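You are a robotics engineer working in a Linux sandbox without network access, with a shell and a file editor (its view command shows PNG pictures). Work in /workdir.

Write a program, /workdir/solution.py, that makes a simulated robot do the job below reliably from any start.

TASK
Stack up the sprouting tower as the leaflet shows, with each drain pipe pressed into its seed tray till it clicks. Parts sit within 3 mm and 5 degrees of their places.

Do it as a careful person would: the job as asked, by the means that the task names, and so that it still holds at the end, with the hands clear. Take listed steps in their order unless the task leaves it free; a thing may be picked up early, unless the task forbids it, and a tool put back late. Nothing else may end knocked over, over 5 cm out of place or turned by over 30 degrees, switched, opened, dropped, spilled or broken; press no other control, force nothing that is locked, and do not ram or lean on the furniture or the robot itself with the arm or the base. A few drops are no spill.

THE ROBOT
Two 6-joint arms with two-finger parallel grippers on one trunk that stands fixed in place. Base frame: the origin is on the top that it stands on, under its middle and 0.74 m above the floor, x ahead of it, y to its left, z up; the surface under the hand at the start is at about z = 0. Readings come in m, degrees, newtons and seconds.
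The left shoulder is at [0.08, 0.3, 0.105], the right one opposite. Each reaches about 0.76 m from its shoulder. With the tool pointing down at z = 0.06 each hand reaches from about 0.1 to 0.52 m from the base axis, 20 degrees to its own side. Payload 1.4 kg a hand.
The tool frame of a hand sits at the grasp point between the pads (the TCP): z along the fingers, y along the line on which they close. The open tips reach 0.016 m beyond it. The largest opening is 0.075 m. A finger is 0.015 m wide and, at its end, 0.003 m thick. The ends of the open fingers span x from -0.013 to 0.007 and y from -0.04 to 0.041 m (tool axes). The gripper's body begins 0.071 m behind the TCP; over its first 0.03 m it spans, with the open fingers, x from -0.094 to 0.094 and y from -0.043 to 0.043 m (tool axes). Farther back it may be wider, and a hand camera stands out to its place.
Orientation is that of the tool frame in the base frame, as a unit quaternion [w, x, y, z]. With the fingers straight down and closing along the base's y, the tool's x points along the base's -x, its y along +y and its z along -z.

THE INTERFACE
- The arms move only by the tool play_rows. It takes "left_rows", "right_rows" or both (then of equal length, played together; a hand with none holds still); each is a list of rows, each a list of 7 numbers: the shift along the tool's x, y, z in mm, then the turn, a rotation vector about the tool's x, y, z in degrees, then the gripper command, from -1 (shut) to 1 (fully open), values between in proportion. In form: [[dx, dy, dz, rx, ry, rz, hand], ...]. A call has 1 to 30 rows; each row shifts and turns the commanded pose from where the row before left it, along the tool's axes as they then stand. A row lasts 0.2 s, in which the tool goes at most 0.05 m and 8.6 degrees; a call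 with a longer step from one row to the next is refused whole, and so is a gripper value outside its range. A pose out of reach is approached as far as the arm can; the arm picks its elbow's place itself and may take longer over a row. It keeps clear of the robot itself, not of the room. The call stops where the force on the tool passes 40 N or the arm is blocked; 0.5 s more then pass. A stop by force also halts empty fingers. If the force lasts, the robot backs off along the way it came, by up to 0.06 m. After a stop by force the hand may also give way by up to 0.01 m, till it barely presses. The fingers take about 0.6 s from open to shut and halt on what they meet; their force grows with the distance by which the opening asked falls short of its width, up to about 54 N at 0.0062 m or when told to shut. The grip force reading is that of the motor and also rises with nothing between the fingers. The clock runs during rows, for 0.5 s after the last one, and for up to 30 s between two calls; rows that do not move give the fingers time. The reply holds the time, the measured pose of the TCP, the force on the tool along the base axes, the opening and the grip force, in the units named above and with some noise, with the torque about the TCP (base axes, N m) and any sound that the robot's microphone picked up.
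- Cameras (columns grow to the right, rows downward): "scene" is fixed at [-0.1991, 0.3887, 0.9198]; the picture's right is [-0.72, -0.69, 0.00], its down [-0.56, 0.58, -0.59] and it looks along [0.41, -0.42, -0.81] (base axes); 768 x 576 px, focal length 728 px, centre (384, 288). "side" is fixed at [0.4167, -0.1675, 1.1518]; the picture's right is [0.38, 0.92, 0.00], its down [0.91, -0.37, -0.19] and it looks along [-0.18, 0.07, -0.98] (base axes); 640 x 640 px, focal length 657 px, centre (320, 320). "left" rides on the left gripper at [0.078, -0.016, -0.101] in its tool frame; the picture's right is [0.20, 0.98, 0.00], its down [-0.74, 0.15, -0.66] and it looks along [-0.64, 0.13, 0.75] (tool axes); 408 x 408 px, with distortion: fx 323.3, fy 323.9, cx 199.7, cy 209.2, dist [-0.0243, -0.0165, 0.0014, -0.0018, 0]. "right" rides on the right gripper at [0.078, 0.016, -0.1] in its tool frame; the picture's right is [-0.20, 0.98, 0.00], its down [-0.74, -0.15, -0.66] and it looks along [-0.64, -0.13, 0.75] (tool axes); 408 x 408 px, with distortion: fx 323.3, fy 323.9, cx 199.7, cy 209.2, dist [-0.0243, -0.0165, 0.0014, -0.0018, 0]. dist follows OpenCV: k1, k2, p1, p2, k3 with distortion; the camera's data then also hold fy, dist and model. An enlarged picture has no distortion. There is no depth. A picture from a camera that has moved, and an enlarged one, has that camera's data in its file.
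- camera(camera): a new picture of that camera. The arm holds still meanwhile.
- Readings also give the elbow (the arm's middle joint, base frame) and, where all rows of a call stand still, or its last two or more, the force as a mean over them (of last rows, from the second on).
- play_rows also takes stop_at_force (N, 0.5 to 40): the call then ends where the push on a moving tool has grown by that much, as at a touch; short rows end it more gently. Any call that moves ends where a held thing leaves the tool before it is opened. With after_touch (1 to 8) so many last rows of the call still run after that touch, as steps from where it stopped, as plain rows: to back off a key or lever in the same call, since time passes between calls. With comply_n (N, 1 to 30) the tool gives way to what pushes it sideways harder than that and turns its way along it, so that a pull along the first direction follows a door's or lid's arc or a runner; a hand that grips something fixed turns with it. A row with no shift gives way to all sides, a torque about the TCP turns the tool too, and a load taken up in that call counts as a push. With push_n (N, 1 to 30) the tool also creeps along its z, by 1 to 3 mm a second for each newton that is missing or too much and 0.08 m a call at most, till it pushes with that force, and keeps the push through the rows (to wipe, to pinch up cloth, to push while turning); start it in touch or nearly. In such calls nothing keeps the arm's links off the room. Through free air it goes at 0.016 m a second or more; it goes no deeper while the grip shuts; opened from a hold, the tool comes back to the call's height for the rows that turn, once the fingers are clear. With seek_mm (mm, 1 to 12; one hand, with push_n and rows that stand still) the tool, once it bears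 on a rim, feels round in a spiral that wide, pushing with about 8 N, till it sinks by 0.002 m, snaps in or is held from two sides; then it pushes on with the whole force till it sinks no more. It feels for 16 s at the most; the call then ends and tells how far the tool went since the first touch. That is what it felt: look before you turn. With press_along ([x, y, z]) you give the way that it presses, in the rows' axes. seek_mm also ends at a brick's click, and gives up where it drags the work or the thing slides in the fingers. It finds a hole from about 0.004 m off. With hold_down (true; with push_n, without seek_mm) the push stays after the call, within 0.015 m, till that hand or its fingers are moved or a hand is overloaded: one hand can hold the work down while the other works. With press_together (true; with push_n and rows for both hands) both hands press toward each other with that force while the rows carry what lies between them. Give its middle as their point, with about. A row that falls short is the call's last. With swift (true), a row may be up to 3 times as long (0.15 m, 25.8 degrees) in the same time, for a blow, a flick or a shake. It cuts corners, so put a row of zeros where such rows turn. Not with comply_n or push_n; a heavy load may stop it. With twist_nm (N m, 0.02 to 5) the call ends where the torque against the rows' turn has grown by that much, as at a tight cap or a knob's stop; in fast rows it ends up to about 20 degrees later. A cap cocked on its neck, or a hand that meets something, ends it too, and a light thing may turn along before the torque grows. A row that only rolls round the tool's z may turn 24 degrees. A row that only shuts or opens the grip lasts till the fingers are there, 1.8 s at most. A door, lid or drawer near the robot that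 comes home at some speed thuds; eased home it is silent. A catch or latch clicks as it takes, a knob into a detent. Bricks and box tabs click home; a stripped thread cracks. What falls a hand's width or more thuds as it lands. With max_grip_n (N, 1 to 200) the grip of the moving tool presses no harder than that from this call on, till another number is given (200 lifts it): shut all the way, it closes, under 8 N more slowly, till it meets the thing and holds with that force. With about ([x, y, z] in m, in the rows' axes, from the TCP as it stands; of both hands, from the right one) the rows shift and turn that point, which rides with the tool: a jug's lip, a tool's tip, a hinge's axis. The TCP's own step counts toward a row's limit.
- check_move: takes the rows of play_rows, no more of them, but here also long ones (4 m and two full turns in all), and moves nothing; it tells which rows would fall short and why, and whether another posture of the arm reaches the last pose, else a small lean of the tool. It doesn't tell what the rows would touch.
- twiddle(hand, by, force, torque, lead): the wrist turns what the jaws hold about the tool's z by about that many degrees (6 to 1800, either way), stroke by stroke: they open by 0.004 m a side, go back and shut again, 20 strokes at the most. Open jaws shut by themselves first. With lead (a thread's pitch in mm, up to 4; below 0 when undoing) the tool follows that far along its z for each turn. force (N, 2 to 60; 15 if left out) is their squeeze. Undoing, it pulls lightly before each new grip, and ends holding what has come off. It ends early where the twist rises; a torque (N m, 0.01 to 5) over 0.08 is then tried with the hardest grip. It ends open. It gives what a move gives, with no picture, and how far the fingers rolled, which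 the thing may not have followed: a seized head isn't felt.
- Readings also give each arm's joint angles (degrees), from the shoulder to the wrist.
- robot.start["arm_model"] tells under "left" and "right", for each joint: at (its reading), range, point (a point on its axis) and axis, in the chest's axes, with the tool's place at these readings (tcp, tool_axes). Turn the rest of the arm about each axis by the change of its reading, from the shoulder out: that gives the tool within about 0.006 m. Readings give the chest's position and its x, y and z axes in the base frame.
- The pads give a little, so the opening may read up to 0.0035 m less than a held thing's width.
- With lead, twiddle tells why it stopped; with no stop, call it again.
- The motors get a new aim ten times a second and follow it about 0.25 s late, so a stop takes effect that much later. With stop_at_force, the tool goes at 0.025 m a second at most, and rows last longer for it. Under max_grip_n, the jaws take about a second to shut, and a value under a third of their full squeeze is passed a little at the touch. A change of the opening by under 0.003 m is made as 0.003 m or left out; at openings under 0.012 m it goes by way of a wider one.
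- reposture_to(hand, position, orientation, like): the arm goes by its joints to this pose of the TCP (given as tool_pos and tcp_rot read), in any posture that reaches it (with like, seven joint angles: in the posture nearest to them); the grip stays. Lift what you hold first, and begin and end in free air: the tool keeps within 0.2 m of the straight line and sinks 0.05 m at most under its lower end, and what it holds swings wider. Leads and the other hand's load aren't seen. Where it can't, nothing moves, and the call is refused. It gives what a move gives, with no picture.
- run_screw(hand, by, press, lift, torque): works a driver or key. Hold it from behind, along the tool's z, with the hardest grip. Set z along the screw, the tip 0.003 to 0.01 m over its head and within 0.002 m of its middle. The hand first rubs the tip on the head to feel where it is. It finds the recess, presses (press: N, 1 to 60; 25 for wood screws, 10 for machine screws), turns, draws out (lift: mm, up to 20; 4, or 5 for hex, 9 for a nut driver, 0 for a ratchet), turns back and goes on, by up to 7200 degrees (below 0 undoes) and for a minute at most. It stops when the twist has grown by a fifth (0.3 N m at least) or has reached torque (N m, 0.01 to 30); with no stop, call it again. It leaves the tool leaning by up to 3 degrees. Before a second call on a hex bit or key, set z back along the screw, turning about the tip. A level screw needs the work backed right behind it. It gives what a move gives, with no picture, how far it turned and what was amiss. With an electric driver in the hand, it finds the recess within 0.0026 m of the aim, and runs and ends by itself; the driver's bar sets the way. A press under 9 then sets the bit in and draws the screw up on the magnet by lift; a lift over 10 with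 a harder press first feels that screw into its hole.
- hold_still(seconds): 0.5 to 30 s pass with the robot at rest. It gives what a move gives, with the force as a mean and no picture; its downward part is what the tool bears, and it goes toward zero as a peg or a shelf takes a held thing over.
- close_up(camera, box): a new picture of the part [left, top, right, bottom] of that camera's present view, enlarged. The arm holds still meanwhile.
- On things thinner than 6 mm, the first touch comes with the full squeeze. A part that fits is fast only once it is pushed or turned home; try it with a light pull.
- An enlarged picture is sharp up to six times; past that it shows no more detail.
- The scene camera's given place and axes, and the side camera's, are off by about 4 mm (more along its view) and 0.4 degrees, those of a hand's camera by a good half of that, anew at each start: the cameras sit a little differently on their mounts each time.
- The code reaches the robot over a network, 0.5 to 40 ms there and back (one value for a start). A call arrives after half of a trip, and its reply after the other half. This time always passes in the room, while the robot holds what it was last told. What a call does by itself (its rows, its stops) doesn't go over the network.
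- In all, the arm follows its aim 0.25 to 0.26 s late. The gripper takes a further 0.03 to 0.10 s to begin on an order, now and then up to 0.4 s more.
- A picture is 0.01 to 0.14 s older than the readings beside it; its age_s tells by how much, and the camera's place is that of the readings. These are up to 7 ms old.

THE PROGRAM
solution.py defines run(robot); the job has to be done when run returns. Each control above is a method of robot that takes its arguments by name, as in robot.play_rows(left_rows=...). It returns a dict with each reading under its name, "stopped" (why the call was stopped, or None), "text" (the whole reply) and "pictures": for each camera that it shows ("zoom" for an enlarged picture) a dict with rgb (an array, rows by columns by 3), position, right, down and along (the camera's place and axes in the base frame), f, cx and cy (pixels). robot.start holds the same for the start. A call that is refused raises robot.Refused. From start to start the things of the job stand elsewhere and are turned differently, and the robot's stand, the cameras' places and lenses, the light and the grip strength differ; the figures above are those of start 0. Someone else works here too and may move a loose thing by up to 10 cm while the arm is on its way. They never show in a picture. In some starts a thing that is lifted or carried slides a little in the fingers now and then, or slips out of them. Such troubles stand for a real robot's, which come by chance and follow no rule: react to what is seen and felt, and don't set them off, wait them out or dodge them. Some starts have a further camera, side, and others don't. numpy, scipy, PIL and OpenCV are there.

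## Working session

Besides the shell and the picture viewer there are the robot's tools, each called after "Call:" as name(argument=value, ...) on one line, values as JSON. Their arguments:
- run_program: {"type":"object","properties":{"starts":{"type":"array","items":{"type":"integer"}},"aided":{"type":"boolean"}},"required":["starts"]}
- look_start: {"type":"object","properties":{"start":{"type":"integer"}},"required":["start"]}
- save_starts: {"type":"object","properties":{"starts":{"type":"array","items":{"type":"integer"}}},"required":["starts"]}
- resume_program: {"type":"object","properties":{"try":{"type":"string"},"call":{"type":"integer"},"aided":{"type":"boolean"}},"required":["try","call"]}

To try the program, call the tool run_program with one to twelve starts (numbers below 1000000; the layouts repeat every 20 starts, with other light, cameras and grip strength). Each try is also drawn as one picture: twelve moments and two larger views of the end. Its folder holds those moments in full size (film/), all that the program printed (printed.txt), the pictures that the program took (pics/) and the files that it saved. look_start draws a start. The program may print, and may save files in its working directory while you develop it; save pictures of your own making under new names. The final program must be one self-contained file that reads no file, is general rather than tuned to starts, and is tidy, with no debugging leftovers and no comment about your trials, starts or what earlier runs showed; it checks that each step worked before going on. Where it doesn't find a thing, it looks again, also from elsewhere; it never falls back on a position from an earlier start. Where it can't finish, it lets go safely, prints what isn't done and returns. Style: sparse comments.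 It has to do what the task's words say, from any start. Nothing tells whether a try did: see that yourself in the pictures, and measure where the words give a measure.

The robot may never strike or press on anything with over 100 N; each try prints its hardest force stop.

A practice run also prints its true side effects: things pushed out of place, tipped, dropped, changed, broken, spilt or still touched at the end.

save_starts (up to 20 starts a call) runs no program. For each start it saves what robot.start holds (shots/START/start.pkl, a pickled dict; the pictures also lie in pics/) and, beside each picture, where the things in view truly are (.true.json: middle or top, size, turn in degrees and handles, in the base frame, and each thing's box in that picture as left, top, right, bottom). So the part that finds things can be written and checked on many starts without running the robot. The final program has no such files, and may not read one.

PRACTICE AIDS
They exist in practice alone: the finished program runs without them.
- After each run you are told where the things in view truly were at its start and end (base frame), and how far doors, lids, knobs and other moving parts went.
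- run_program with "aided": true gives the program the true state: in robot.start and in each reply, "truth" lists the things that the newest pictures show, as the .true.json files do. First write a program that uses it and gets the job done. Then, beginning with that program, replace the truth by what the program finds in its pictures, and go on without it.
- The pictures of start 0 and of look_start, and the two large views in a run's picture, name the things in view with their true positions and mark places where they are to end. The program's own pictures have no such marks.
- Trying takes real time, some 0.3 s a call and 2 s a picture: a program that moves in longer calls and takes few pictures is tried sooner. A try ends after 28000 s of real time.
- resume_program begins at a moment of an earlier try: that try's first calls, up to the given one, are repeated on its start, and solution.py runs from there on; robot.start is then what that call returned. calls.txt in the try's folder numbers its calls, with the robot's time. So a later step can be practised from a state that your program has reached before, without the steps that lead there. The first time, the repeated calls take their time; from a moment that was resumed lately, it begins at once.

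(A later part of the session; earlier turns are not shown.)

```bash
cd /workdir && cat src/h_job.py
```

```text
# ---------------------------------------------------------------- the job

STEPS = [TRAY, PIPE, MESH, BELL] * 3 + [LID]
FOOT, FLOOR, BOSS, PLUG = 0.008, 0.012, 0.0165, 0.007
WATCHING_ROOM = 0.31
RIM_GLARE = 0.0007  # a tray in the tower looks this much nearer than it is
DETOUR = 20.0  # the cost of putting a part down on its way
STIFFNESS = np.array([80.0, 80.0, 80.0, 10.0, 10.0, 10.0])


def seat_of(shape, base):
    """The height of a part's seat over the origin of the basin or tray that takes it, how far above the seat it
    first meets an edge, and how far above the seat the fingers let it go."""
    if shape in (TRAY, LID):
        return base.shape.high - FOOT, FOOT, 0.0015
    return {PIPE: (BOSS - PLUG, PLUG, 0.0015), MESH: (FLOOR, TRAY.high - FLOOR, 0.003), BELL: (FLOOR, 0.021, 0.0065)}[shape]


def seated(shape, base):
    return body_at(shape, base.at(seat_of(shape, base)[0]), base.axis)


def offset_in(base, body):
    """A body's distance from another's axis, its height along it, and the angle between their axes."""
    p = apply(inv(base.T), body.origin)
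    return math.hypot(p[0], p[1]), p[2], angle(base.axis, body.axis)


def squared(held, hold):
    """A part's pose in the tool's frame, once the flat of the fingers has set it straight."""
    middle = [held.middle[0], hold.body.middle[1], held.middle[2]]
    axis = held.axis * ([0, 1, 0] if abs(hold.body.axis[1]) > 0.9 else [1, 0, 1])
    return body_at(held.shape, middle, axis, held.shape.middle[2])


def rest_posture(side, outward, radius=0.22, height=0.2, lean=20):
    yaw = outward if side == "left" else -outward
    return inverse(side, pose(tool_axes(yaw, lean), arm_base(side) + heading(yaw) * radius + UP * height))[0]


class Job:
    def __init__(self, robot):
        self.room, link = Room(), Link(robot)
        self.left, self.right = self.arms = [Arm(link, "left"), Arm(link, "right")]
        self.cameras = [Camera(link, name) for name in ("scene", "side") if name in robot.start["pictures"]]
        self.rest = {arm: rest_posture(arm.side, 80) for arm in self.arms}
        self.tried, self.rng = [], np.random.default_rng(0)

    def other(self, arm):
        return self.left if arm is self.right else self.right

    @staticmethod
    def solids(arm, margin=0.0):
        return arm_solids(arm.side, arm.q, arm.opening, margin) + ([arm.held.moved(arm.T)] if arm.held else [])

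    def surroundings(self, arm, leave_out=()):
        """The things that an arm must keep clear of, and the faces that they stand on."""
        room, shift = self.room, translation(arm.offset)
        things = [s.moved(shift) for s in room.fixtures + room.loose + room.tower if s not in leave_out]
        return things, [s.moved(shift) for s in room.supports]

    def obstacles(self, arm):
        """All that is in an arm's way. Loose things may have been moved, so it keeps above their height everywhere."""
        things, supports = self.surroundings(arm)
        return Obstacles(things + supports + self.solids(self.other(arm), 0.005) + [CLUTTER])

    def travel(self, arm, goal):
        corners = find_path(arm.side, arm.q, goal, arm.opening, arm.held, self.obstacles(arm))
        if corners is None:
            raise Setback(f"no free path for the {arm.side} arm")
        arm.sweep(corners)

    def hover(self, arm, T, way, least, most):
        """Travel to a pose from which the tool can go straight in to T; an empty hand keeps that place well in view."""
        obstacles, things, options = self.obstacles(arm), Obstacles(self.surroundings(arm)[0]), []
        backward = -T[:3, 2] / max(-T[:3, 2] @ way, 0.7) - way
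        for lift, share in itertools.product(np.linspace(least, most, 5), (0,) if arm.held else (0, 0.5, 1)):
            above = within_reach(arm.side, shifted(T, (way + backward * share) * lift))
            if above is not None:
                q = inverse(arm.side, above)[0]
                room = obstacles.clearance(arm_points(arm.side, q, arm.opening, arm.held), 1.5 * TRAVEL_ROOM)
                cost = 0.15 * lift - room - min(room, 0.015)
                if not arm.held:
                    cost += 0.3 * max(np.linalg.norm(apply(inv(above), T[:3, 3])[:2] - [0.005, 0]) - 0.015, 0)
                    cost += 0.03 * things.hide(apply(above, arm.mount[:3, 3]), apply(T, [0, 0, 0.012]))
                options.append((cost, q))
        if not options:
            raise Setback("the way in is out of reach")
        self.travel(arm, min(options, key=lambda o: o[0])[1])

    def withdraw(self, arm, shift):
        arm.exit = None
        path = [within_reach(arm.side, T, 1.0) for T in line(arm.T, shifted(arm.T, shift), 0.008)]
        path = [inverse(arm.side, T)[0] for T in path if T is not None]
        if path:
            arm.follow(path)

    def park(self, arm):
        if np.abs(arm.q - self.rest[arm]).max() > 5:
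            self.travel(arm, self.rest[arm])

    # ---- looking

    def calibrate(self, arm):
        """Find where the hand's camera truly sits, from where it sees the fingertips."""
        rays = {}
        for outward in (12, 55, 75, 0, -68, -80, 35, 100):
            self.travel(arm, rest_posture(arm.side, outward, 0.19, 0.17, 5))
            for s in {1, -1} - set(rays):
                tip = np.array([0.007, s * (arm.opening / 2 + 0.0016), 0.0155])
                view = arm.look(apply(arm.T, [tip]))
                uv = fingertip(view)
                if uv is not None:
                    ray = unit(view.ray(uv)) @ arm.T[:3, :3]
                    rays[s] = (np.eye(3) - np.outer(ray, ray), tip)
            if len(rays) == 2:
                eye = np.linalg.solve(sum(P for P, _ in rays.values()), sum(P @ tip for P, tip in rays.values()))
                if max(np.linalg.norm(P @ (eye - tip)) for P, tip in rays.values()) < 0.0004:
                    arm.mount, arm.blind = pose(arm.mount[:3, :3], eye), 0.0004
                    return
                rays = {}

    def arms_in(self, camera):
        shift = translation(camera.offset - (self.left.offset + self.right.offset) / 2)
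        return [s.moved(shift) for arm in self.arms for s in self.solids(arm)]

    def glance(self):
        """Bring the map up to date with the fixed cameras."""
        wanted = [BASIN] if any(arm.held for arm in self.arms) else COUNT
        for camera in self.cameras:
            view = self.room.view(camera, self.arms_in(camera))
            if camera is not self.cameras[0]:
                self.room.register(camera, view)
            self.room.forget_moved(camera, view)
            self.room.search(camera, view, wanted)

    def survey(self, wanted, enough, rounds=3):
        """Look for the wanted kinds of part from one place after another, till there is enough."""
        self.glance()
        if enough():
            return
        for arm in self.arms:
            self.park(arm)
        self.glance()
        looks = [(self.left, -35), (self.right, -40), (self.right, 15), (self.left, -65), (self.left, -8), (self.right, 50),
                 (self.right, -12), (self.right, -70)]
        for radius, lean in ((0.17, 3), (0.33, 10), (0.1, -10))[:rounds]:
            for arm, outward in looks:
                if not enough() and not arm.held:
                    self.park(self.other(arm))
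                    arm.set_opening(OPEN)
                    self.travel(arm, rest_posture(arm.side, outward, radius, 0.17 if lean > 0 else 0.13, lean))
                    view = self.room.view(arm, self.solids(self.other(arm)))
                    self.room.register(arm, view)
                    self.room.search(arm, view, wanted, 0.022)

    def prepare(self):
        scene = self.cameras[0]
        self.room.find_furniture(scene.look(None, self.arms_in(scene)), scene.offset)
        area = np.array([(x, y, 0.02) for x in np.linspace(0.18, 0.52, 8) for y in np.linspace(-0.55, 0.33, 20)])
        for arm in self.arms:
            arm.sync()
            self.calibrate(arm)
            options = [rest_posture(arm.side, a, r, 0.19, lean) for a in (70, 90) for r, lean in ((0.22, 20), (0.38, 25))]
            hidden = [np.min([s.first_hit(scene.T[:3, 3], area) for s in arm_solids(arm.side, q, OPEN)], 0) < 1 for q in options]
            self.rest[arm] = options[int(np.argmin(np.sum(hidden, 1) + np.array([0, 6, 1, 7])))]
            self.park(arm)
        for camera in self.cameras:
            self.room.find_furniture(camera.look(None, self.arms_in(camera)), camera.offset)
        self.survey(COUNT, lambda: all(shape.small for shape in self.room.missing()), 1)
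        return True

    # ---- choosing

    def base(self):
        return self.room.base()

    def tower_at(self, base):
        """The top of the tower but for its topmost basin or tray, given where that one is seen."""
        return self.room.contents(base) + self.room.tiers(base)[1:2]

    def placing(self, arm, held, opening, least=3.0):
        """The cost and the tool pose of putting a held part on its seat."""
        base = self.base().moved(translation(arm.offset))
        height, entry, release = seat_of(held.shape, base)
        if held.shape in (TRAY, LID) and np.linalg.norm((base.origin - arm_base(self.other(arm).side))[:2]) < WATCHING_ROOM:
            return np.inf, None
        things, supports = self.surroundings(arm, [b for b in self.room.tower if b.shape not in (BASIN, TRAY)])
        seat = body_at(held.shape, base.at(height + release - 0.001), base.axis)
        lifts = (entry - release + 0.006, entry + 0.025)
        cost, T = best_pose(arm.side, held, seat, base.axis, lifts, opening, Obstacles(things), Obstacles(supports), least=least)
        if T is not None and held.shape is PIPE:
            lever = jacobian(arm.side, inverse(arm.side, T)[0], seat.origin)[2, 3:5] * 180 / math.pi
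            cost += (np.linalg.norm(lever) / 0.025) ** 2
        return cost, T

    def picking(self, arm, part, hold, extra=(), least=3.0):
        """The cost and the tool pose of taking a part; there may be extra things in the way."""
        body = part.moved(translation(arm.offset))
        things, supports = self.surroundings(arm, [part])
        things += [b.moved(translation(arm.offset)) for b in extra]
        lifts = (0.012 if part.middle[2] > 0.05 else min(0.02, 1.3 * part.extent), 0.035, 0.05)
        return best_pose(arm.side, hold.body, body, way_out(body), lifts, hold.opening, Obstacles(things), Obstacles(supports),
                         least=least, eye=arm.mount[:3, 3] if part.shape.small else None)

    def ways(self, shape):
        """For each arm and hold, what it costs to get a part that is taken so on to its seat."""
        direct = {(arm, hold): self.placing(arm, hold.body, hold.opening)[0] + (1 + 2 * shape.small) * (arm is self.left)
                  for arm in self.arms for hold in HOLDS[shape] if hold.use == "place"}
        costs = {}
        for arm in self.arms:
            passed_on = 3 + min(cost + h.cost for (a, h), cost in direct.items() if a is not arm)
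            for hold in HOLDS[shape]:
                onward = passed_on if hold.use == "pass" else direct.get((arm, hold), DETOUR)
                costs[arm, hold] = hold.cost + min(onward, DETOUR)
        return costs

    def easiest(self, part, costs, limit=np.inf, extra=()):
        """The cost, arm and hold of the best way to take a part; no arm if there is none under the limit."""
        best = (limit, None, None)
        for (arm, hold), cost in sorted(costs.items(), key=lambda c: c[1]):
            cost += sum(1 + 1 * (a is arm) + 2 * (a is arm and h is hold) for p, a, h in self.tried if Room.overlap(p, part))
            if cost < best[0]:
                best = min(best, (cost + self.picking(arm, part, hold, extra)[0], arm, hold), key=lambda b: b[0])
        return best

    def hemmed_in(self):
        """A small part that must be moved away before the tower grows, and the arm and hold for that."""
        for part in self.room.loose:
            if part.shape.small and offset_in(self.base(), part)[0] < 0.2 and sum(Room.overlap(t[0], part) for t in self.tried) < 3:
                if self.easiest(part, self.ways(part.shape), DETOUR, [seated(TRAY, self.base())])[1] is None:
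                    _, arm, hold = self.easiest(part, {(arm, hold): hold.cost for arm in self.arms for hold in HOLDS[part.shape]})
                    if arm is not None:
                        return part, arm, hold

    def choose(self, shape):
        """The part, arm and hold for this step. Parts that would be harder to get later go first."""
        costs, options = self.ways(shape), []
        astray = [b for b in self.room.parts(shape) if offset_in(self.base(), b)[0] < BASIN.radius]
        for part in astray or self.room.parts(shape):
            cost, arm, hold = self.easiest(part, costs)
            if shape is TRAY:
                cost -= 15 * np.linalg.norm(part.origin - arm_base("right"))
            else:
                cost += 40 * min(offset_in(self.base(), part)[0], 0.2)
            options.append((cost, part, arm, hold))
        cost, *choice = min(options, key=lambda o: o[0], default=(np.inf,))
        if cost == np.inf:
            raise Setback(f"no way to get at a {shape.name}")
        return choice

    # ---- taking

    def sight(self, arm, expected, others, hiders=()):
        """A first look at a part that should be near where it is expected."""
        shape = expected.shape
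        if not shape.small:
            view = arm.look(hull(expected, 0.025), hiders)
            seen = refind(expected, view, others)
            return seen if seen.score > 0.45 and seen.support > 15 else None
        view = arm.look(hull(expected, 0.03), hiders)
        others = [b for b in others if not b.shape.small]
        spots = colour_spots(view, shape, open_mask(view, view.hiders + others, expected.middle[2]), [], expected.middle[2])
        spots.sort(key=lambda p: np.linalg.norm(p - expected.middle))
        for spot, reach in [(p, 0.014) for p in spots[:1]] + [(expected.middle, 1)] + [(p, 0.03) for p in spots[:2]]:
            if np.linalg.norm(spot - expected.middle) < reach:
                close = arm.look(hull(body_at(shape, spot, UP, shape.middle[2]), 0.011), hiders)
                alike = fit(expected.moved(translation(spot - expected.middle)), [close], 0.005, 6, others)
                seen = max((track(b, [close], 0.001, 2, others) for b in (alike, identify(close, shape, spot, others, 0.006))),
                           key=lambda b: b.score)
                if seen.score > 0.58 and seen.seen > 80:
                    return seen

    def close_in(self, arm, seen, T, hold, way, others, hiders=()):
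        """Go in to the tool pose T at a part, correcting by sight on the way, and shut the fingers."""
        small = seen.shape.small
        size = {PIPE: 0.0007, BELL: 0.001}.get(seen.shape, 0.0015)
        outside, tip = 0.02 if small else 0.024, np.array([0, 0, 0.012])
        for lift in (outside + 0.012, outside, 0, 0, 0):
< truncated lines 282-467 >
...r _, q in sorted(options, key=lambda o: o[0])]

    def post(self, spotter, arm, T):
        spotter.set_opening(OPEN)
        for q in self.posts(spotter, self.solids(arm)[:-1] + arm_solids(arm.side, inverse(arm.side, T)[0], arm.opening))[:4]:
            corners = find_path(spotter.side, spotter.q, q, OPEN, None, self.obstacles(spotter))
            if corners is not None:
                spotter.sweep(corners)
                return spotter.relax()
        raise Setback("no place from which to watch the tower")

    def watch(self, spotter, arm, seen, base):
        """A picture from the side of the part over the tower, which shows how the two arms' readings differ."""
        hiders = [s.moved(carrying(arm.held.moved(arm.T), seen)) for s in arm_solids(arm.side, arm.q, arm.opening, 0.002)]
        view = spotter.look(np.vstack([hull(base, 0.004), hull(seen, 0.008)]), hiders)
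        seen = track(fit(seen, [view], 0.003, 2, [base]), [view], 0.001, 1, [base])
        if seen.score < 0.45:
            raise Setback(f"the {seen.shape.name} can't be seen over the tower")
        self.between_arms = carrying(arm.held.moved(arm.T), seen)
        return seen, view

    def find_tower(self, spotter, arm, base):
        """See the tower from the side: gives its top tier, and that tier moved a little toward the basin's axis."""
        room = self.room
        seen = self.check_load(arm).moved(carrying(self.base().moved(translation(arm.offset)), base))
        view = spotter.look(np.vstack([hull(base, 0.04), hull(seen, 0.04)]))
        turn = slide(view, room.outline(base) + [seen])
        outline = room.outline(base.moved(turn))
        seen = refind(seen.moved(turn), view, outline[:1])
        base = refind(base.moved(turn), view, lambda b: [seen] + self.tower_at(b), outline[0].shape)
        seen, view = self.watch(spotter, arm, seen, base)
        views, ray = [view], base.middle - view.eye
        if base.shape is TRAY:
            views.append(spotter.look(np.vstack([hull(b, 0.004) for b in room.tiers(base)[1:]]), view.hiders))
        tiers, support = max((fit_stack(room.tiers(base.moved(translation(ray * s))), views, lambda b: [seen] + room.contents(b))
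                              for s in (0, -0.02, 0.02)), key=lambda r: r[1])
        if support < 30:
            raise Setback("the tower is not where it was")
        base = tiers[0]
        flat = np.eye(3) - np.outer(base.axis, base.axis)
        glare = unit(flat @ ray) * RIM_GLARE * (base.shape is TRAY)
        inward = 0.7 * (flat @ (tiers[-1].middle - base.middle) - glare)
        print("   stack", round(support), np.round(inward / 0.7 * 1e3, 1))
        return base, base.moved(translation(glare + unit(inward) * min(np.linalg.norm(inward), 0.0008)))

    def sight_seat(self, arm, base, first):
        """See the held part and the tray that takes it; gives that tray and the body to centre on."""
        shape, body = arm.held.shape, arm.held.moved(arm.T)
        views = [arm.look()]
        if first:
            outline = self.room.outline(base)
            base = base.moved(slide(views[0], outline, [body]))
            base = refind(base, views[0], lambda b: [body] + self.tower_at(b), outline[0].shape)
        if shape.small:
            views.append(arm.look(np.vstack([hull(body, 0.006), hull(body_at(HUB, base.at(FLOOR), base.axis), 0.004)])))
        body = self.check_load(arm, views[-1], [base] + self.tower_at(base))
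        for used, shift, tilt in ((views[:1], 0.002, 1.5), (views, 0.0012, 1)):
            base = track(base, used, shift, tilt, lambda b: [body] + self.tower_at(b))
        if base.score < 0.45 or base.support < 10:
            raise Setback("the tower is not where it was")
        if shape is BELL:
            hub = body_at(HUB, base.at(FLOOR), base.axis)
            hub = track(hub, views[1:], leeway(0.0004, base.T[:3, :2] * 0.0012), 0.3, [base, body] + self.tower_at(base)[:1])
            if hub.score > 0.45:
                return base, body_at(TRAY, hub.at(HUB.high), base.axis, FLOOR + HUB.high)
        return base, base

    def place(self, arm, T):
        shape, hold, spotter = arm.held.shape, arm.hold, self.other(arm)
        stacked = shape in (TRAY, LID)
        base = target = self.base().moved(translation(arm.offset))
        height, entry, release = seat_of(shape, base)
        level = release + 0.4 * max(entry - 0.01, 0)
        top = entry + 0.003 + 3.7 * shape.radius * (entry + 0.005 - level)
        clear, size = base.shape.high - height - release, 0.0006 if shape.small else 0.0007
        self.park(spotter)
        self.hover(arm, T, base.axis, clear + 0.025, clear + 0.05)
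        if stacked:
            self.post(spotter, arm, T)
            offset = spotter.offset if spotter.tower_offset is None else spotter.tower_offset
            watched, mark = self.find_tower(spotter, arm, self.base().moved(translation(offset)))
            base = target = mark.moved(inv(self.between_arms))
        else:
            base, target = self.sight_seat(arm, base, True)
        if np.linalg.norm(base.origin - self.base().origin - arm.offset) > (0.04 if arm.tower_offset is None else 0.022):
            raise Setback("the tower is not where it was")
        arm.tower_offset = base.origin - self.base().origin
        arm.offset = arm.tower_offset.copy()
        arm.exit = base.axis * (clear + 0.035 + 0.015 * stacked)
        tolerance = leeway(size, base.axis * 0.0012)

        def look(sunk=False):
            nonlocal base, target
            if stacked and sunk:
                self.check_load(arm)
            elif stacked:
                seen, view = self.watch(spotter, arm, self.check_load(arm).moved(self.between_arms), watched)
                if track(watched, [view], 0.001, 0.3, [seen] + self.tower_at(watched)).score < 0.25:
                    raise Setback("the tower is not where it was")
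                base = target = mark.moved(inv(self.between_arms))
            else:
                base, target = self.sight_seat(arm, base, False)
            aside, above, lean = offset_in(target, arm.held.moved(arm.T))
            print(f"   look {aside * 1e3:.1f} {(above - height) * 1e3:.1f} {lean:.1f}")
            return aside, above - height

        def over_seat(gap):
            upright = carrying(arm.held.moved(T), body_at(shape, target.at(height + level), target.axis)) @ T
            return swung(arm.side, upright, arm.held.origin, target.axis * (gap - level))

        def centre():
            arm.glide(over_seat(top), 0.004)
            for n in range(6):
                aside, above = look()
                askew = np.linalg.norm(arm.error(over_seat(top), arm.held.origin)[3:])
                if n == 5 or aside < 1.4 * size and abs(above - top) < 0.002 and askew < 1.7:
                    return aside < 0.002
                arm.settle(over_seat(top), arm.held.origin, tolerance, 1.0)

        def lower(gap):
            for n in range(3):
                if not arm.creep(target.at(height + gap), -target.axis, arm.held.origin, tolerance, 1.0):
                    return False
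                aside, above = look(gap < entry)
                if above > gap + 0.003 or n == 2 or aside < 1.4 * size:
                    return above <= gap + 0.003 and aside < 0.003

        arm.glide(within_reach(arm.side, over_seat(top + 0.009), 1.0), 0.008)
        look()
        arm.clicked, stages = False, np.linspace(top, release, 2 + int((top - release) / 0.015))[1:]
        for _ in range(3):
            centred, home = centre(), base
            if centred and all(lower(gap) for gap in stages):
                break
        else:
            raise Setback(f"the {shape.name} did not go down to its seat")
        if shape is PIPE and not self.press(arm, -base.axis) and look()[1] > 0.0007:
            raise Setback("the pipe did not click home")
        if shape.small:
            middle = home if shape is PIPE else base
            arm.creep(middle.at(offset_in(middle, arm.held.moved(arm.T))[1]), -base.axis, arm.held.origin, tolerance, 1.0)
        arm.hold = arm.held = None
        arm.set_opening(hold.opening)
        self.withdraw(arm, arm.exit)
        if stacked:
            self.inspect(spotter, shape, watched, self.solids(arm, 0.008))
        else:
            self.inspect(arm, shape, base, [])

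    def inspect(self, eye, shape, base, hiders):
        """Enter the part that was let go into the tower if it sits as it should, else among the loose ones."""
        height = seat_of(shape, base)[0]
        views = [eye.look(np.vstack([hull(base, 0.006), hull(seated(shape, base), 0.006)]), hiders)]
        for shift, tilt in [(leeway(0.0002, views[0].T[:3, :2] * 0.001), 0.15)] if hiders else [(0.004, 2), (0.001, 1)]:
            base = track(base, views, shift, tilt, lambda b: [seated(shape, b)] + self.tower_at(b))
        if shape.small:
            views.append(eye.look(hull(seated(shape, base), 0.01)))
        others = [base] + self.tower_at(base)
        seen = track(seated(shape, base), views, 0.001, 2, others)
        if seen.score < 0.55:
            seen = likeliest([seen, track(track(seen, views, 0.004, 6, others), views, 0.001, 2, others)])
        aside, above, lean = offset_in(base, seen)
        print(f"   inspect {shape.name} {seen.score:.2f} {aside * 1e3:.1f} {(above - height) * 1e3:.1f} {lean:.1f}")
        if seen.score > 0.45 and aside < 0.004 and abs(above - height) < 0.0025 and lean < (4 if shape.small else 2.8):
            self.room.tower.append(seated(shape, self.base()))
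            return
        if seen.score > 0.45:
            self.room.loose.append(seen.moved(carrying(base, self.base())))
        raise Setback(f"the {shape.name} does not sit right")

    def press(self, arm, way):
        """Push straight along the way, harder and harder, by aiming each soft joint past where it stands."""
        start, point = arm.q, apply(arm.T, arm.held.origin)
        for force in range(4, 37, 4):
            if not arm.clicked:
                torque = jacobian(arm.side, arm.q, point)[:3].T @ way * force * 180 / math.pi
                lead = np.degrees(torque / STIFFNESS) + arm.slip.mean(0) + STICTION * [0, 1, 0, 0, 0, 0]
                arm.play([forward(arm.side, start + lead)[0]] * 3)
                print("   press", force, np.round((apply(arm.T, arm.held.origin) - point) * 1e3, 1), arm.clicked)
        arm.relax()
        return arm.clicked

    def resting_place(self, arm):
        """A free spot from which the held part will be easy to take, in whichever way it can rest there."""
        shape, rng, options = arm.held.shape, self.rng, []
        things, supports = map(Obstacles, self.surroundings(arm))
        costs, taller = self.ways(shape), [seated(TRAY, self.base())] * shape.small
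        axes = resting_axes(shape)[2:] + [UP] * 12 + [-UP] * 4 * shape.small
        for _ in range(3000):
            point, axis = rng.uniform([0.14, -0.55, 0.0], [0.46, 0.33, 0.0]), rng.choice(axes)
            foot = np.array([[*(point + heading(a) * (shape.radius + 0.012) + arm.offset + UP * 0.009), 0] for a in range(0, 360, 30)])
            heights = [supports.clearance(foot[k:k + 1], 1) for k in range(len(foot))]
            room = things.clearance(np.vstack([foot, foot.mean(0)]), 0.04)
            if np.ptp(heights) > 0.001 or room < (0.025 if shape.small else 0.008):
                continue
            body = self.room.grounded(body_at(shape, point + UP * (0.005 + shape.middle[2]), axis, shape.middle[2]), point + UP)
            cost, T = best_pose(arm.side, arm.held, body.moved(translation(arm.offset)), UP, (0.02, 0.05), arm.hold.opening,
                                things, supports, 10)
            if T is not None:
                onward = self.easiest(body, costs, DETOUR, taller)[0]
                cost += 8 * ((abs(axis[2]) > 0.9) == (shape is PIPE)) + 20 * np.linalg.norm(point - [0.28, -0.05, 0.0]) - 50 * room
                options.append((cost + 2 * onward, onward < DETOUR, T, body))
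                if sum(o[1] for o in options) > 11 or len(options) > 80:
                    break
        if not options:
            raise Setback(f"no place to put the {shape.name} down")
        return min(options, key=lambda o: o[0])[2:]

    def set_down(self, arm):
        T, body = self.resting_place(arm)
        opening = arm.hold.opening
        self.park(self.other(arm))
        self.hover(arm, T, UP, 0.045, 0.09)
        arm.exit = UP * 0.07
        arm.glide(shifted(T, UP * 0.012), 0.008)
        arm.glide(shifted(T, -UP * 0.004), 0.003, False)
        arm.hold = arm.held = None
        arm.set_opening(opening)
        self.room.loose.append(body)
        self.withdraw(arm, arm.exit)

    # ---- the steps

    def laden(self):
        return next((arm for arm in self.arms if arm.held), None)

    def back_off(self):
        for arm in self.arms:
            if arm.held is not None and arm.opening < (0.001 if arm.held.shape is TRAY else 0.004):
                arm.hold = arm.held = None
            if arm.exit is not None:
                self.withdraw(arm, arm.exit)

    def persist(self, step, attempts):
        """Try a step till it says that it is done."""
        for _ in range(attempts):
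            try:
                self.back_off()
                if step():
                    return True
            except Setback as setback:
                print(f"Setback: {setback}")
        return False

    def advance(self, shape):
        """One go at adding a part of this kind to the tower."""
        arm = self.laden()
        if arm or not self.room.tower:
            self.survey([BASIN], lambda: self.room.tower)
        if not self.room.tower:
            raise Setback("the basin is nowhere to be seen")
        if not arm:
            self.survey([shape], lambda: self.room.parts(shape))
            arm = self.fetch(*(shape is TRAY and self.hemmed_in() or self.choose(shape)))
        arm.goes += 1
        wanted = arm.held.shape is shape and arm.goes <= 3
        if wanted and arm.hold.use == "pass":
            arm = self.hand_over(arm)
        if wanted and arm.hold.use == "place":
            arm.offset = arm.offset if arm.tower_offset is None else arm.tower_offset.copy()
            T = self.placing(arm, arm.held, arm.hold.opening, 1.2)[1]
            if T is not None:
                self.place(arm, T)
                return True
        self.set_down(arm)

    def add(self, shape):
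        self.tried = []
        return self.persist(lambda: self.advance(shape), 12)

    def leave(self):
        if self.laden():
            self.set_down(self.laden())
        for arm in self.arms:
            self.park(arm)
        return True


def run(robot):
    job = Job(robot)
    job.persist(job.prepare, 3)
    for n, shape in enumerate(STEPS):
        if not job.add(shape):
            print("Not done: " + ", ".join(s.name for s in STEPS[n:]))
            break
    job.persist(job.leave, 4)
```

```bash
cd /workdir && sed -n 276,470p src/h_job.py
```

```text
    def close_in(self, arm, seen, T, hold, way, others, hiders=()):
        """Go in to the tool pose T at a part, correcting by sight on the way, and shut the fingers."""
        small = seen.shape.small
        size = {PIPE: 0.0007, BELL: 0.001}.get(seen.shape, 0.0015)
        outside, tip = 0.02 if small else 0.024, np.array([0, 0, 0.012])
        for lift in (outside + 0.012, outside, 0, 0, 0):
            goal = shifted(T, way * lift)
            goal = within_reach(arm.side, goal, 1.0) if lift > outside else goal
            if goal is None:
                continue
            arm.exit = way * (0.07 - lift)
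            tolerance = leeway(size, way * size * (2.5 if lift else 0.8), T[:3, 1] * (0.0007 if lift else 0.002))
            if np.linalg.norm(goal[:3, 3] - arm.T[:3, 3]) > 0.004:
                arm.glide(goal, 0.008 if lift else 0.004, lift > 0)
            if lift <= outside:
                arm.settle(goal, tip, tolerance, 1.8)
            now = track(seen, [arm.look(hull(seen, 0.006), hiders)], 0.003 if lift else 0.0015, 3 if lift else 2, others)
            if not lift and now.seen < 40:
                now = seen
            if now.score < 0.4 or np.linalg.norm(now.middle - seen.middle) > (0.012 if lift else 0.005):
                raise Setback(f"the {seen.shape.name} is not where it was")
            T, seen = carrying(seen, now) @ T, now
            miss = np.linalg.norm(gauge(tolerance) @ arm.error(T, tip)[:3])
            if not lift and miss < 1.6:
                break
        else:
            if miss > 3:
                raise Setback(f"the fingers did not get round the {seen.shape.name}")
        before = arm.T
        arm.set_opening(0)
        least = 0.005 if hold.use == "shift" else max(hold.width - 0.0042, 0.001)
        if not least < arm.opening < hold.width + (0.003 if small else 0.004):
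            arm.set_opening(hold.opening)
            raise Setback(f"the fingers missed the {seen.shape.name}")
        arm.hold, arm.held, arm.goes = hold, squared(seen.moved(inv(before)), hold), 0

    def check_load(self, arm, view=None, others=()):
        """See how the held part lies in the fingers now; it can only have slid or swung between them."""
        body, R = arm.held.moved(arm.T), arm.T[:3, :3]
        view = view or arm.look(hull(body, 0.012))

        def within(start, shift, tilt):
            return track(start, [view], R * [shift, 0.0006, shift], R * [1.0, tilt, 1.0], others)

        seen = within(body, 0.001, 2)
        if seen.score < 0.6:
            wider = max((within(within(body, s, t), 0.001, 2) for s, t in ((0.003, 7), (0.006, 16))), key=lambda b: b.score)
            seen = wider if wider.score > seen.score + 0.05 else seen
        if seen.score < 0.4:
            raise Setback(f"the {body.shape.name} can't be seen in the fingers")
        arm.held = seen.moved(inv(arm.T))
        return seen

    def anchor(self, arm, seen):
        """Where a small part lies close to something, set the arm's offset by that thing, for the room between them counts."""
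        things = [b for b in self.room.fixtures + self.room.loose + self.room.tower[:1] if isinstance(b, Body)]
        things = [b.moved(translation(arm.offset)) for b in things]
        things = [b for b in things if not (b.shape is SOCKET and Room.overlap(b, seen))]
        near = min(things, key=lambda b: b.distance(seen.middle[None])[0])
        if seen.shape.small and near.distance(seen.middle[None])[0] < 0.028:
            others = [b for b in things if b is not near] + [seen] + [b.moved(translation(arm.offset)) for b in self.room.tower[1:]]
            view = arm.look(hull(near, 0.008))
            now = track(track(near, [view], leeway(0.0008, np.eye(3)[:, :2] * 0.003), 1.5, others), [view], 0.001, 1, others)
            if now.score > 0.5 and now.support > 10:
                arm.offset = arm.offset + (now.middle - near.middle) * [1, 1, 0]

    def fetch(self, part, arm, hold):
        shape, room = part.shape, self.room
        self.tried.append((part, arm, hold))
        self.park(self.other(arm))
        arm.set_opening(max(hold.opening, 0.04))
        self.hover(arm, self.picking(arm, part, hold)[1], way_out(part), 0.045, 0.09)
        room.register(arm, room.view(arm, []), part.middle)
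        room.loose.remove(part)
        others = [b.moved(translation(arm.offset)) for b in room.loose + room.tower]
        seen = self.sight(arm, part.moved(translation(arm.offset)), others)
        if seen is None:
            raise Setback(f"the {shape.name} has gone from its place")
        arm.offset[2] = np.clip(seen.middle[2] - part.middle[2], -0.012, 0.012)
        found = seen.moved(translation(-arm.offset))
        twin = next((b for b in room.parts(shape) if Room.overlap(b, found, 0.005)), None)
        if twin and np.linalg.norm(twin.middle - found.middle) < np.linalg.norm(part.middle - found.middle):
            room.loose[room.loose.index(twin)], part = part, twin
        if np.linalg.norm(found.middle - part.middle) < 0.015 and angle(found.axis, part.axis) < 20:
            arm.offset = seen.middle - part.middle
        self.anchor(arm, seen)
        found = seen.moved(translation(-arm.offset))
        room.loose.append(found)
        T = self.picking(arm, found, hold, least=1.5)[1]
        if T is None:
            raise Setback(f"the {shape.name} lies otherwise than thought")
        if np.linalg.norm(rotvec(T[:3, :3] @ arm.T[:3, :3].T)) > 25:
            self.hover(arm, T, way_out(found), 0.045, 0.09)
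            seen = self.sight(arm, seen, others) or seen
            T = carrying(found.moved(translation(arm.offset)), seen) @ T
        arm.set_opening(hold.opening)
        others = [b.moved(translation(arm.offset)) for b in room.loose + room.tower if b is not found]
        self.close_in(arm, seen, T, hold, way_out(seen), others)
        room.loose.remove(found)
        self.withdraw(arm, way_out(seen) * 0.07)
        self.check_load(arm)
        return arm

    def meeting(self, giver, taker):
        """Poses in mid air at which the taker can get the part from the giver."""
        shape, rng, options = giver.held.shape, self.rng, []
        holds = [(h.cost + self.placing(taker, h.body, h.opening)[0], h) for h in HOLDS[shape] if h.use == "place"]
        holds = [h for h in sorted(holds, key=lambda h: h[0])[:6] if h[0] < np.inf]
        around = [Obstacles(self.surroundings(arm)[0] + [CLUTTER]) for arm in (giver, taker)]
        toward, nothing = bearing(arm_base(taker.side) - arm_base(giver.side)), Obstacles([])
        for n in range(400):
            if len(options) > 12 or options and n > 120:
                break
            point = rng.uniform([0.2, -0.06, 0.11], [0.4, 0.14, 0.22])
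            rise = math.radians(rng.uniform(0, 80))
            axis = heading(toward + rng.uniform(-70, 70)) * math.cos(rise) + UP * math.sin(rise)
            body = body_at(shape, point, axis)
            giving, G = best_pose(giver.side, giver.held, body, UP, (0.005,), OPEN / 2, around[0], nothing, 20)
            if G is None:
                continue
            q = inverse(giver.side, G)[0]
            if around[0].clearance(arm_points(giver.side, q, OPEN / 2), 0.02) < 0.02:
                continue
            partner = Obstacles(arm_solids(giver.side, q, giver.opening))
            for cost, hold in holds:
                taking, T = best_pose(taker.side, hold.body, body, axis, (0.05, 0.02), hold.opening, partner, nothing, 15)
                if T is not None and around[1].clearance(arm_points(taker.side, inverse(taker.side, T)[0], hold.opening), 0.02) >= 0.02:
                    upward = (T @ taker.mount)[2, 2]
                    options.append((cost + giving + taking + 2 * max(upward + 0.3, 0), q, hold, inv(G) @ T))
        return min(options, key=lambda o: o[0])[1:] if options else None

    def hand_over(self, giver):
        """Pass the part on if there is a way; gives the arm that has it then."""
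        taker, planned = self.other(giver), giver.held
        meeting = self.meeting(giver, taker)
        if meeting is None:
            return giver
        q, hold, relative = meeting
        self.park(taker)
        self.travel(giver, q)
        giver.relax()
        body = self.check_load(giver)
        T = carrying(planned.moved(giver.T), body) @ giver.T @ relative
        taker.set_opening(0.045)
        self.hover(taker, T, body.axis, 0.055, 0.08)
        for seen in scan(taker.look(hull(body, 0.03)), body, 0.04)[:2]:
            hiders = hand_solids(carrying(body, seen) @ giver.T, giver.opening, 0.001)
            view = taker.look(hull(seen, 0.008), hiders)
            seen = track(track(seen, [view], 0.003, 4), [view], 0.001, 2)
            if seen.score > 0.55:
                break
        else:
            raise Setback(f"the {body.shape.name} can't be seen in the other hand")
        taker.set_opening(hold.opening)
        self.close_in(taker, seen, carrying(body, seen) @ T, hold, seen.axis, [], hiders)
        giver.hold = giver.held = None
        giver.set_opening(body.shape.radius * 2 + 0.018)
        self.withdraw(taker, seen.axis * 0.06)
        self.check_load(taker)
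        return taker

    # ---- putting

    def posts(self, spotter, busy):
        """Postures, the best first, from which the free arm's camera has a clear view of the top of the tower."""
        base, options = self.base().moved(translation(spotter.offset)), []
        target = base.at(base.shape.high + 0.01)
        rims = np.array([target + heading(a) * 0.06 + UP * z for a in range(0, 360, 20) for z in (0.05 - target[2], -0.012, 0.045)])
        obstacles = Obstacles(self.obstacles(spotter).solids + busy)
        lens, sight = spotter.mount[:3, 3] - WRIST_IN_TOOL, spotter.mount[:3, :3] @ unit([0, 1.2 * target[2] - 0.31, 1.0])
        for azimuth, radius, z, roll in self.rng.uniform([-140, 0.12, 0.08, -80], [140, 0.7, 0.3, 80], (6000, 4)):
            eye = wrist = arm_base(spotter.side) + heading(azimuth) * radius ** 2 + UP * (target[2] + z)
            if not 0.2 < np.linalg.norm(target - wrist) < 0.44:
                continue
            for _ in range(3):
                rise = 90 - angle(eye - target, UP)
                R = rot(target - eye, roll) @ tool_axes(bearing(target - eye), 65 - rise)
                R = turn_onto(R @ sight, target - eye) @ R
                eye = wrist + R @ lens
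            S, distance = pose(R, wrist - R @ WRIST_IN_TOOL), np.linalg.norm(target - eye)
            q, margin = inverse(spotter.side, S)
            if margin > 4 and abs(q[4]) < 75 and 12 < rise < 52 and distance > 0.19:
                balls = arm_points(spotter.side, q, OPEN)
                room = min(own_clearance(spotter.side, q, balls) + 0.01, obstacles.clearance(balls, 0.04))
                if room > 0.024:
                    view = View(spotter.camera.lens, S @ spotter.mount)
                    hidden = np.min([s.first_hit(view.eye, rims) for s in busy + hand_solids(S, OPEN)], 0) < 1
                    hidden |= ~view.inside(view.project(rims), 8)
                    options.append((4 * hidden.mean() + 3 * distance + ((rise - 30) / 22) ** 2 + (q[4] / 150) ** 2 - 20 * room, q))
                    if len(options) > 50:
                        break
        return [q for _, q in sorted(options, key=lambda o: o[0])]

    def post(self, spotter, arm, T):
        spotter.set_opening(OPEN)
```

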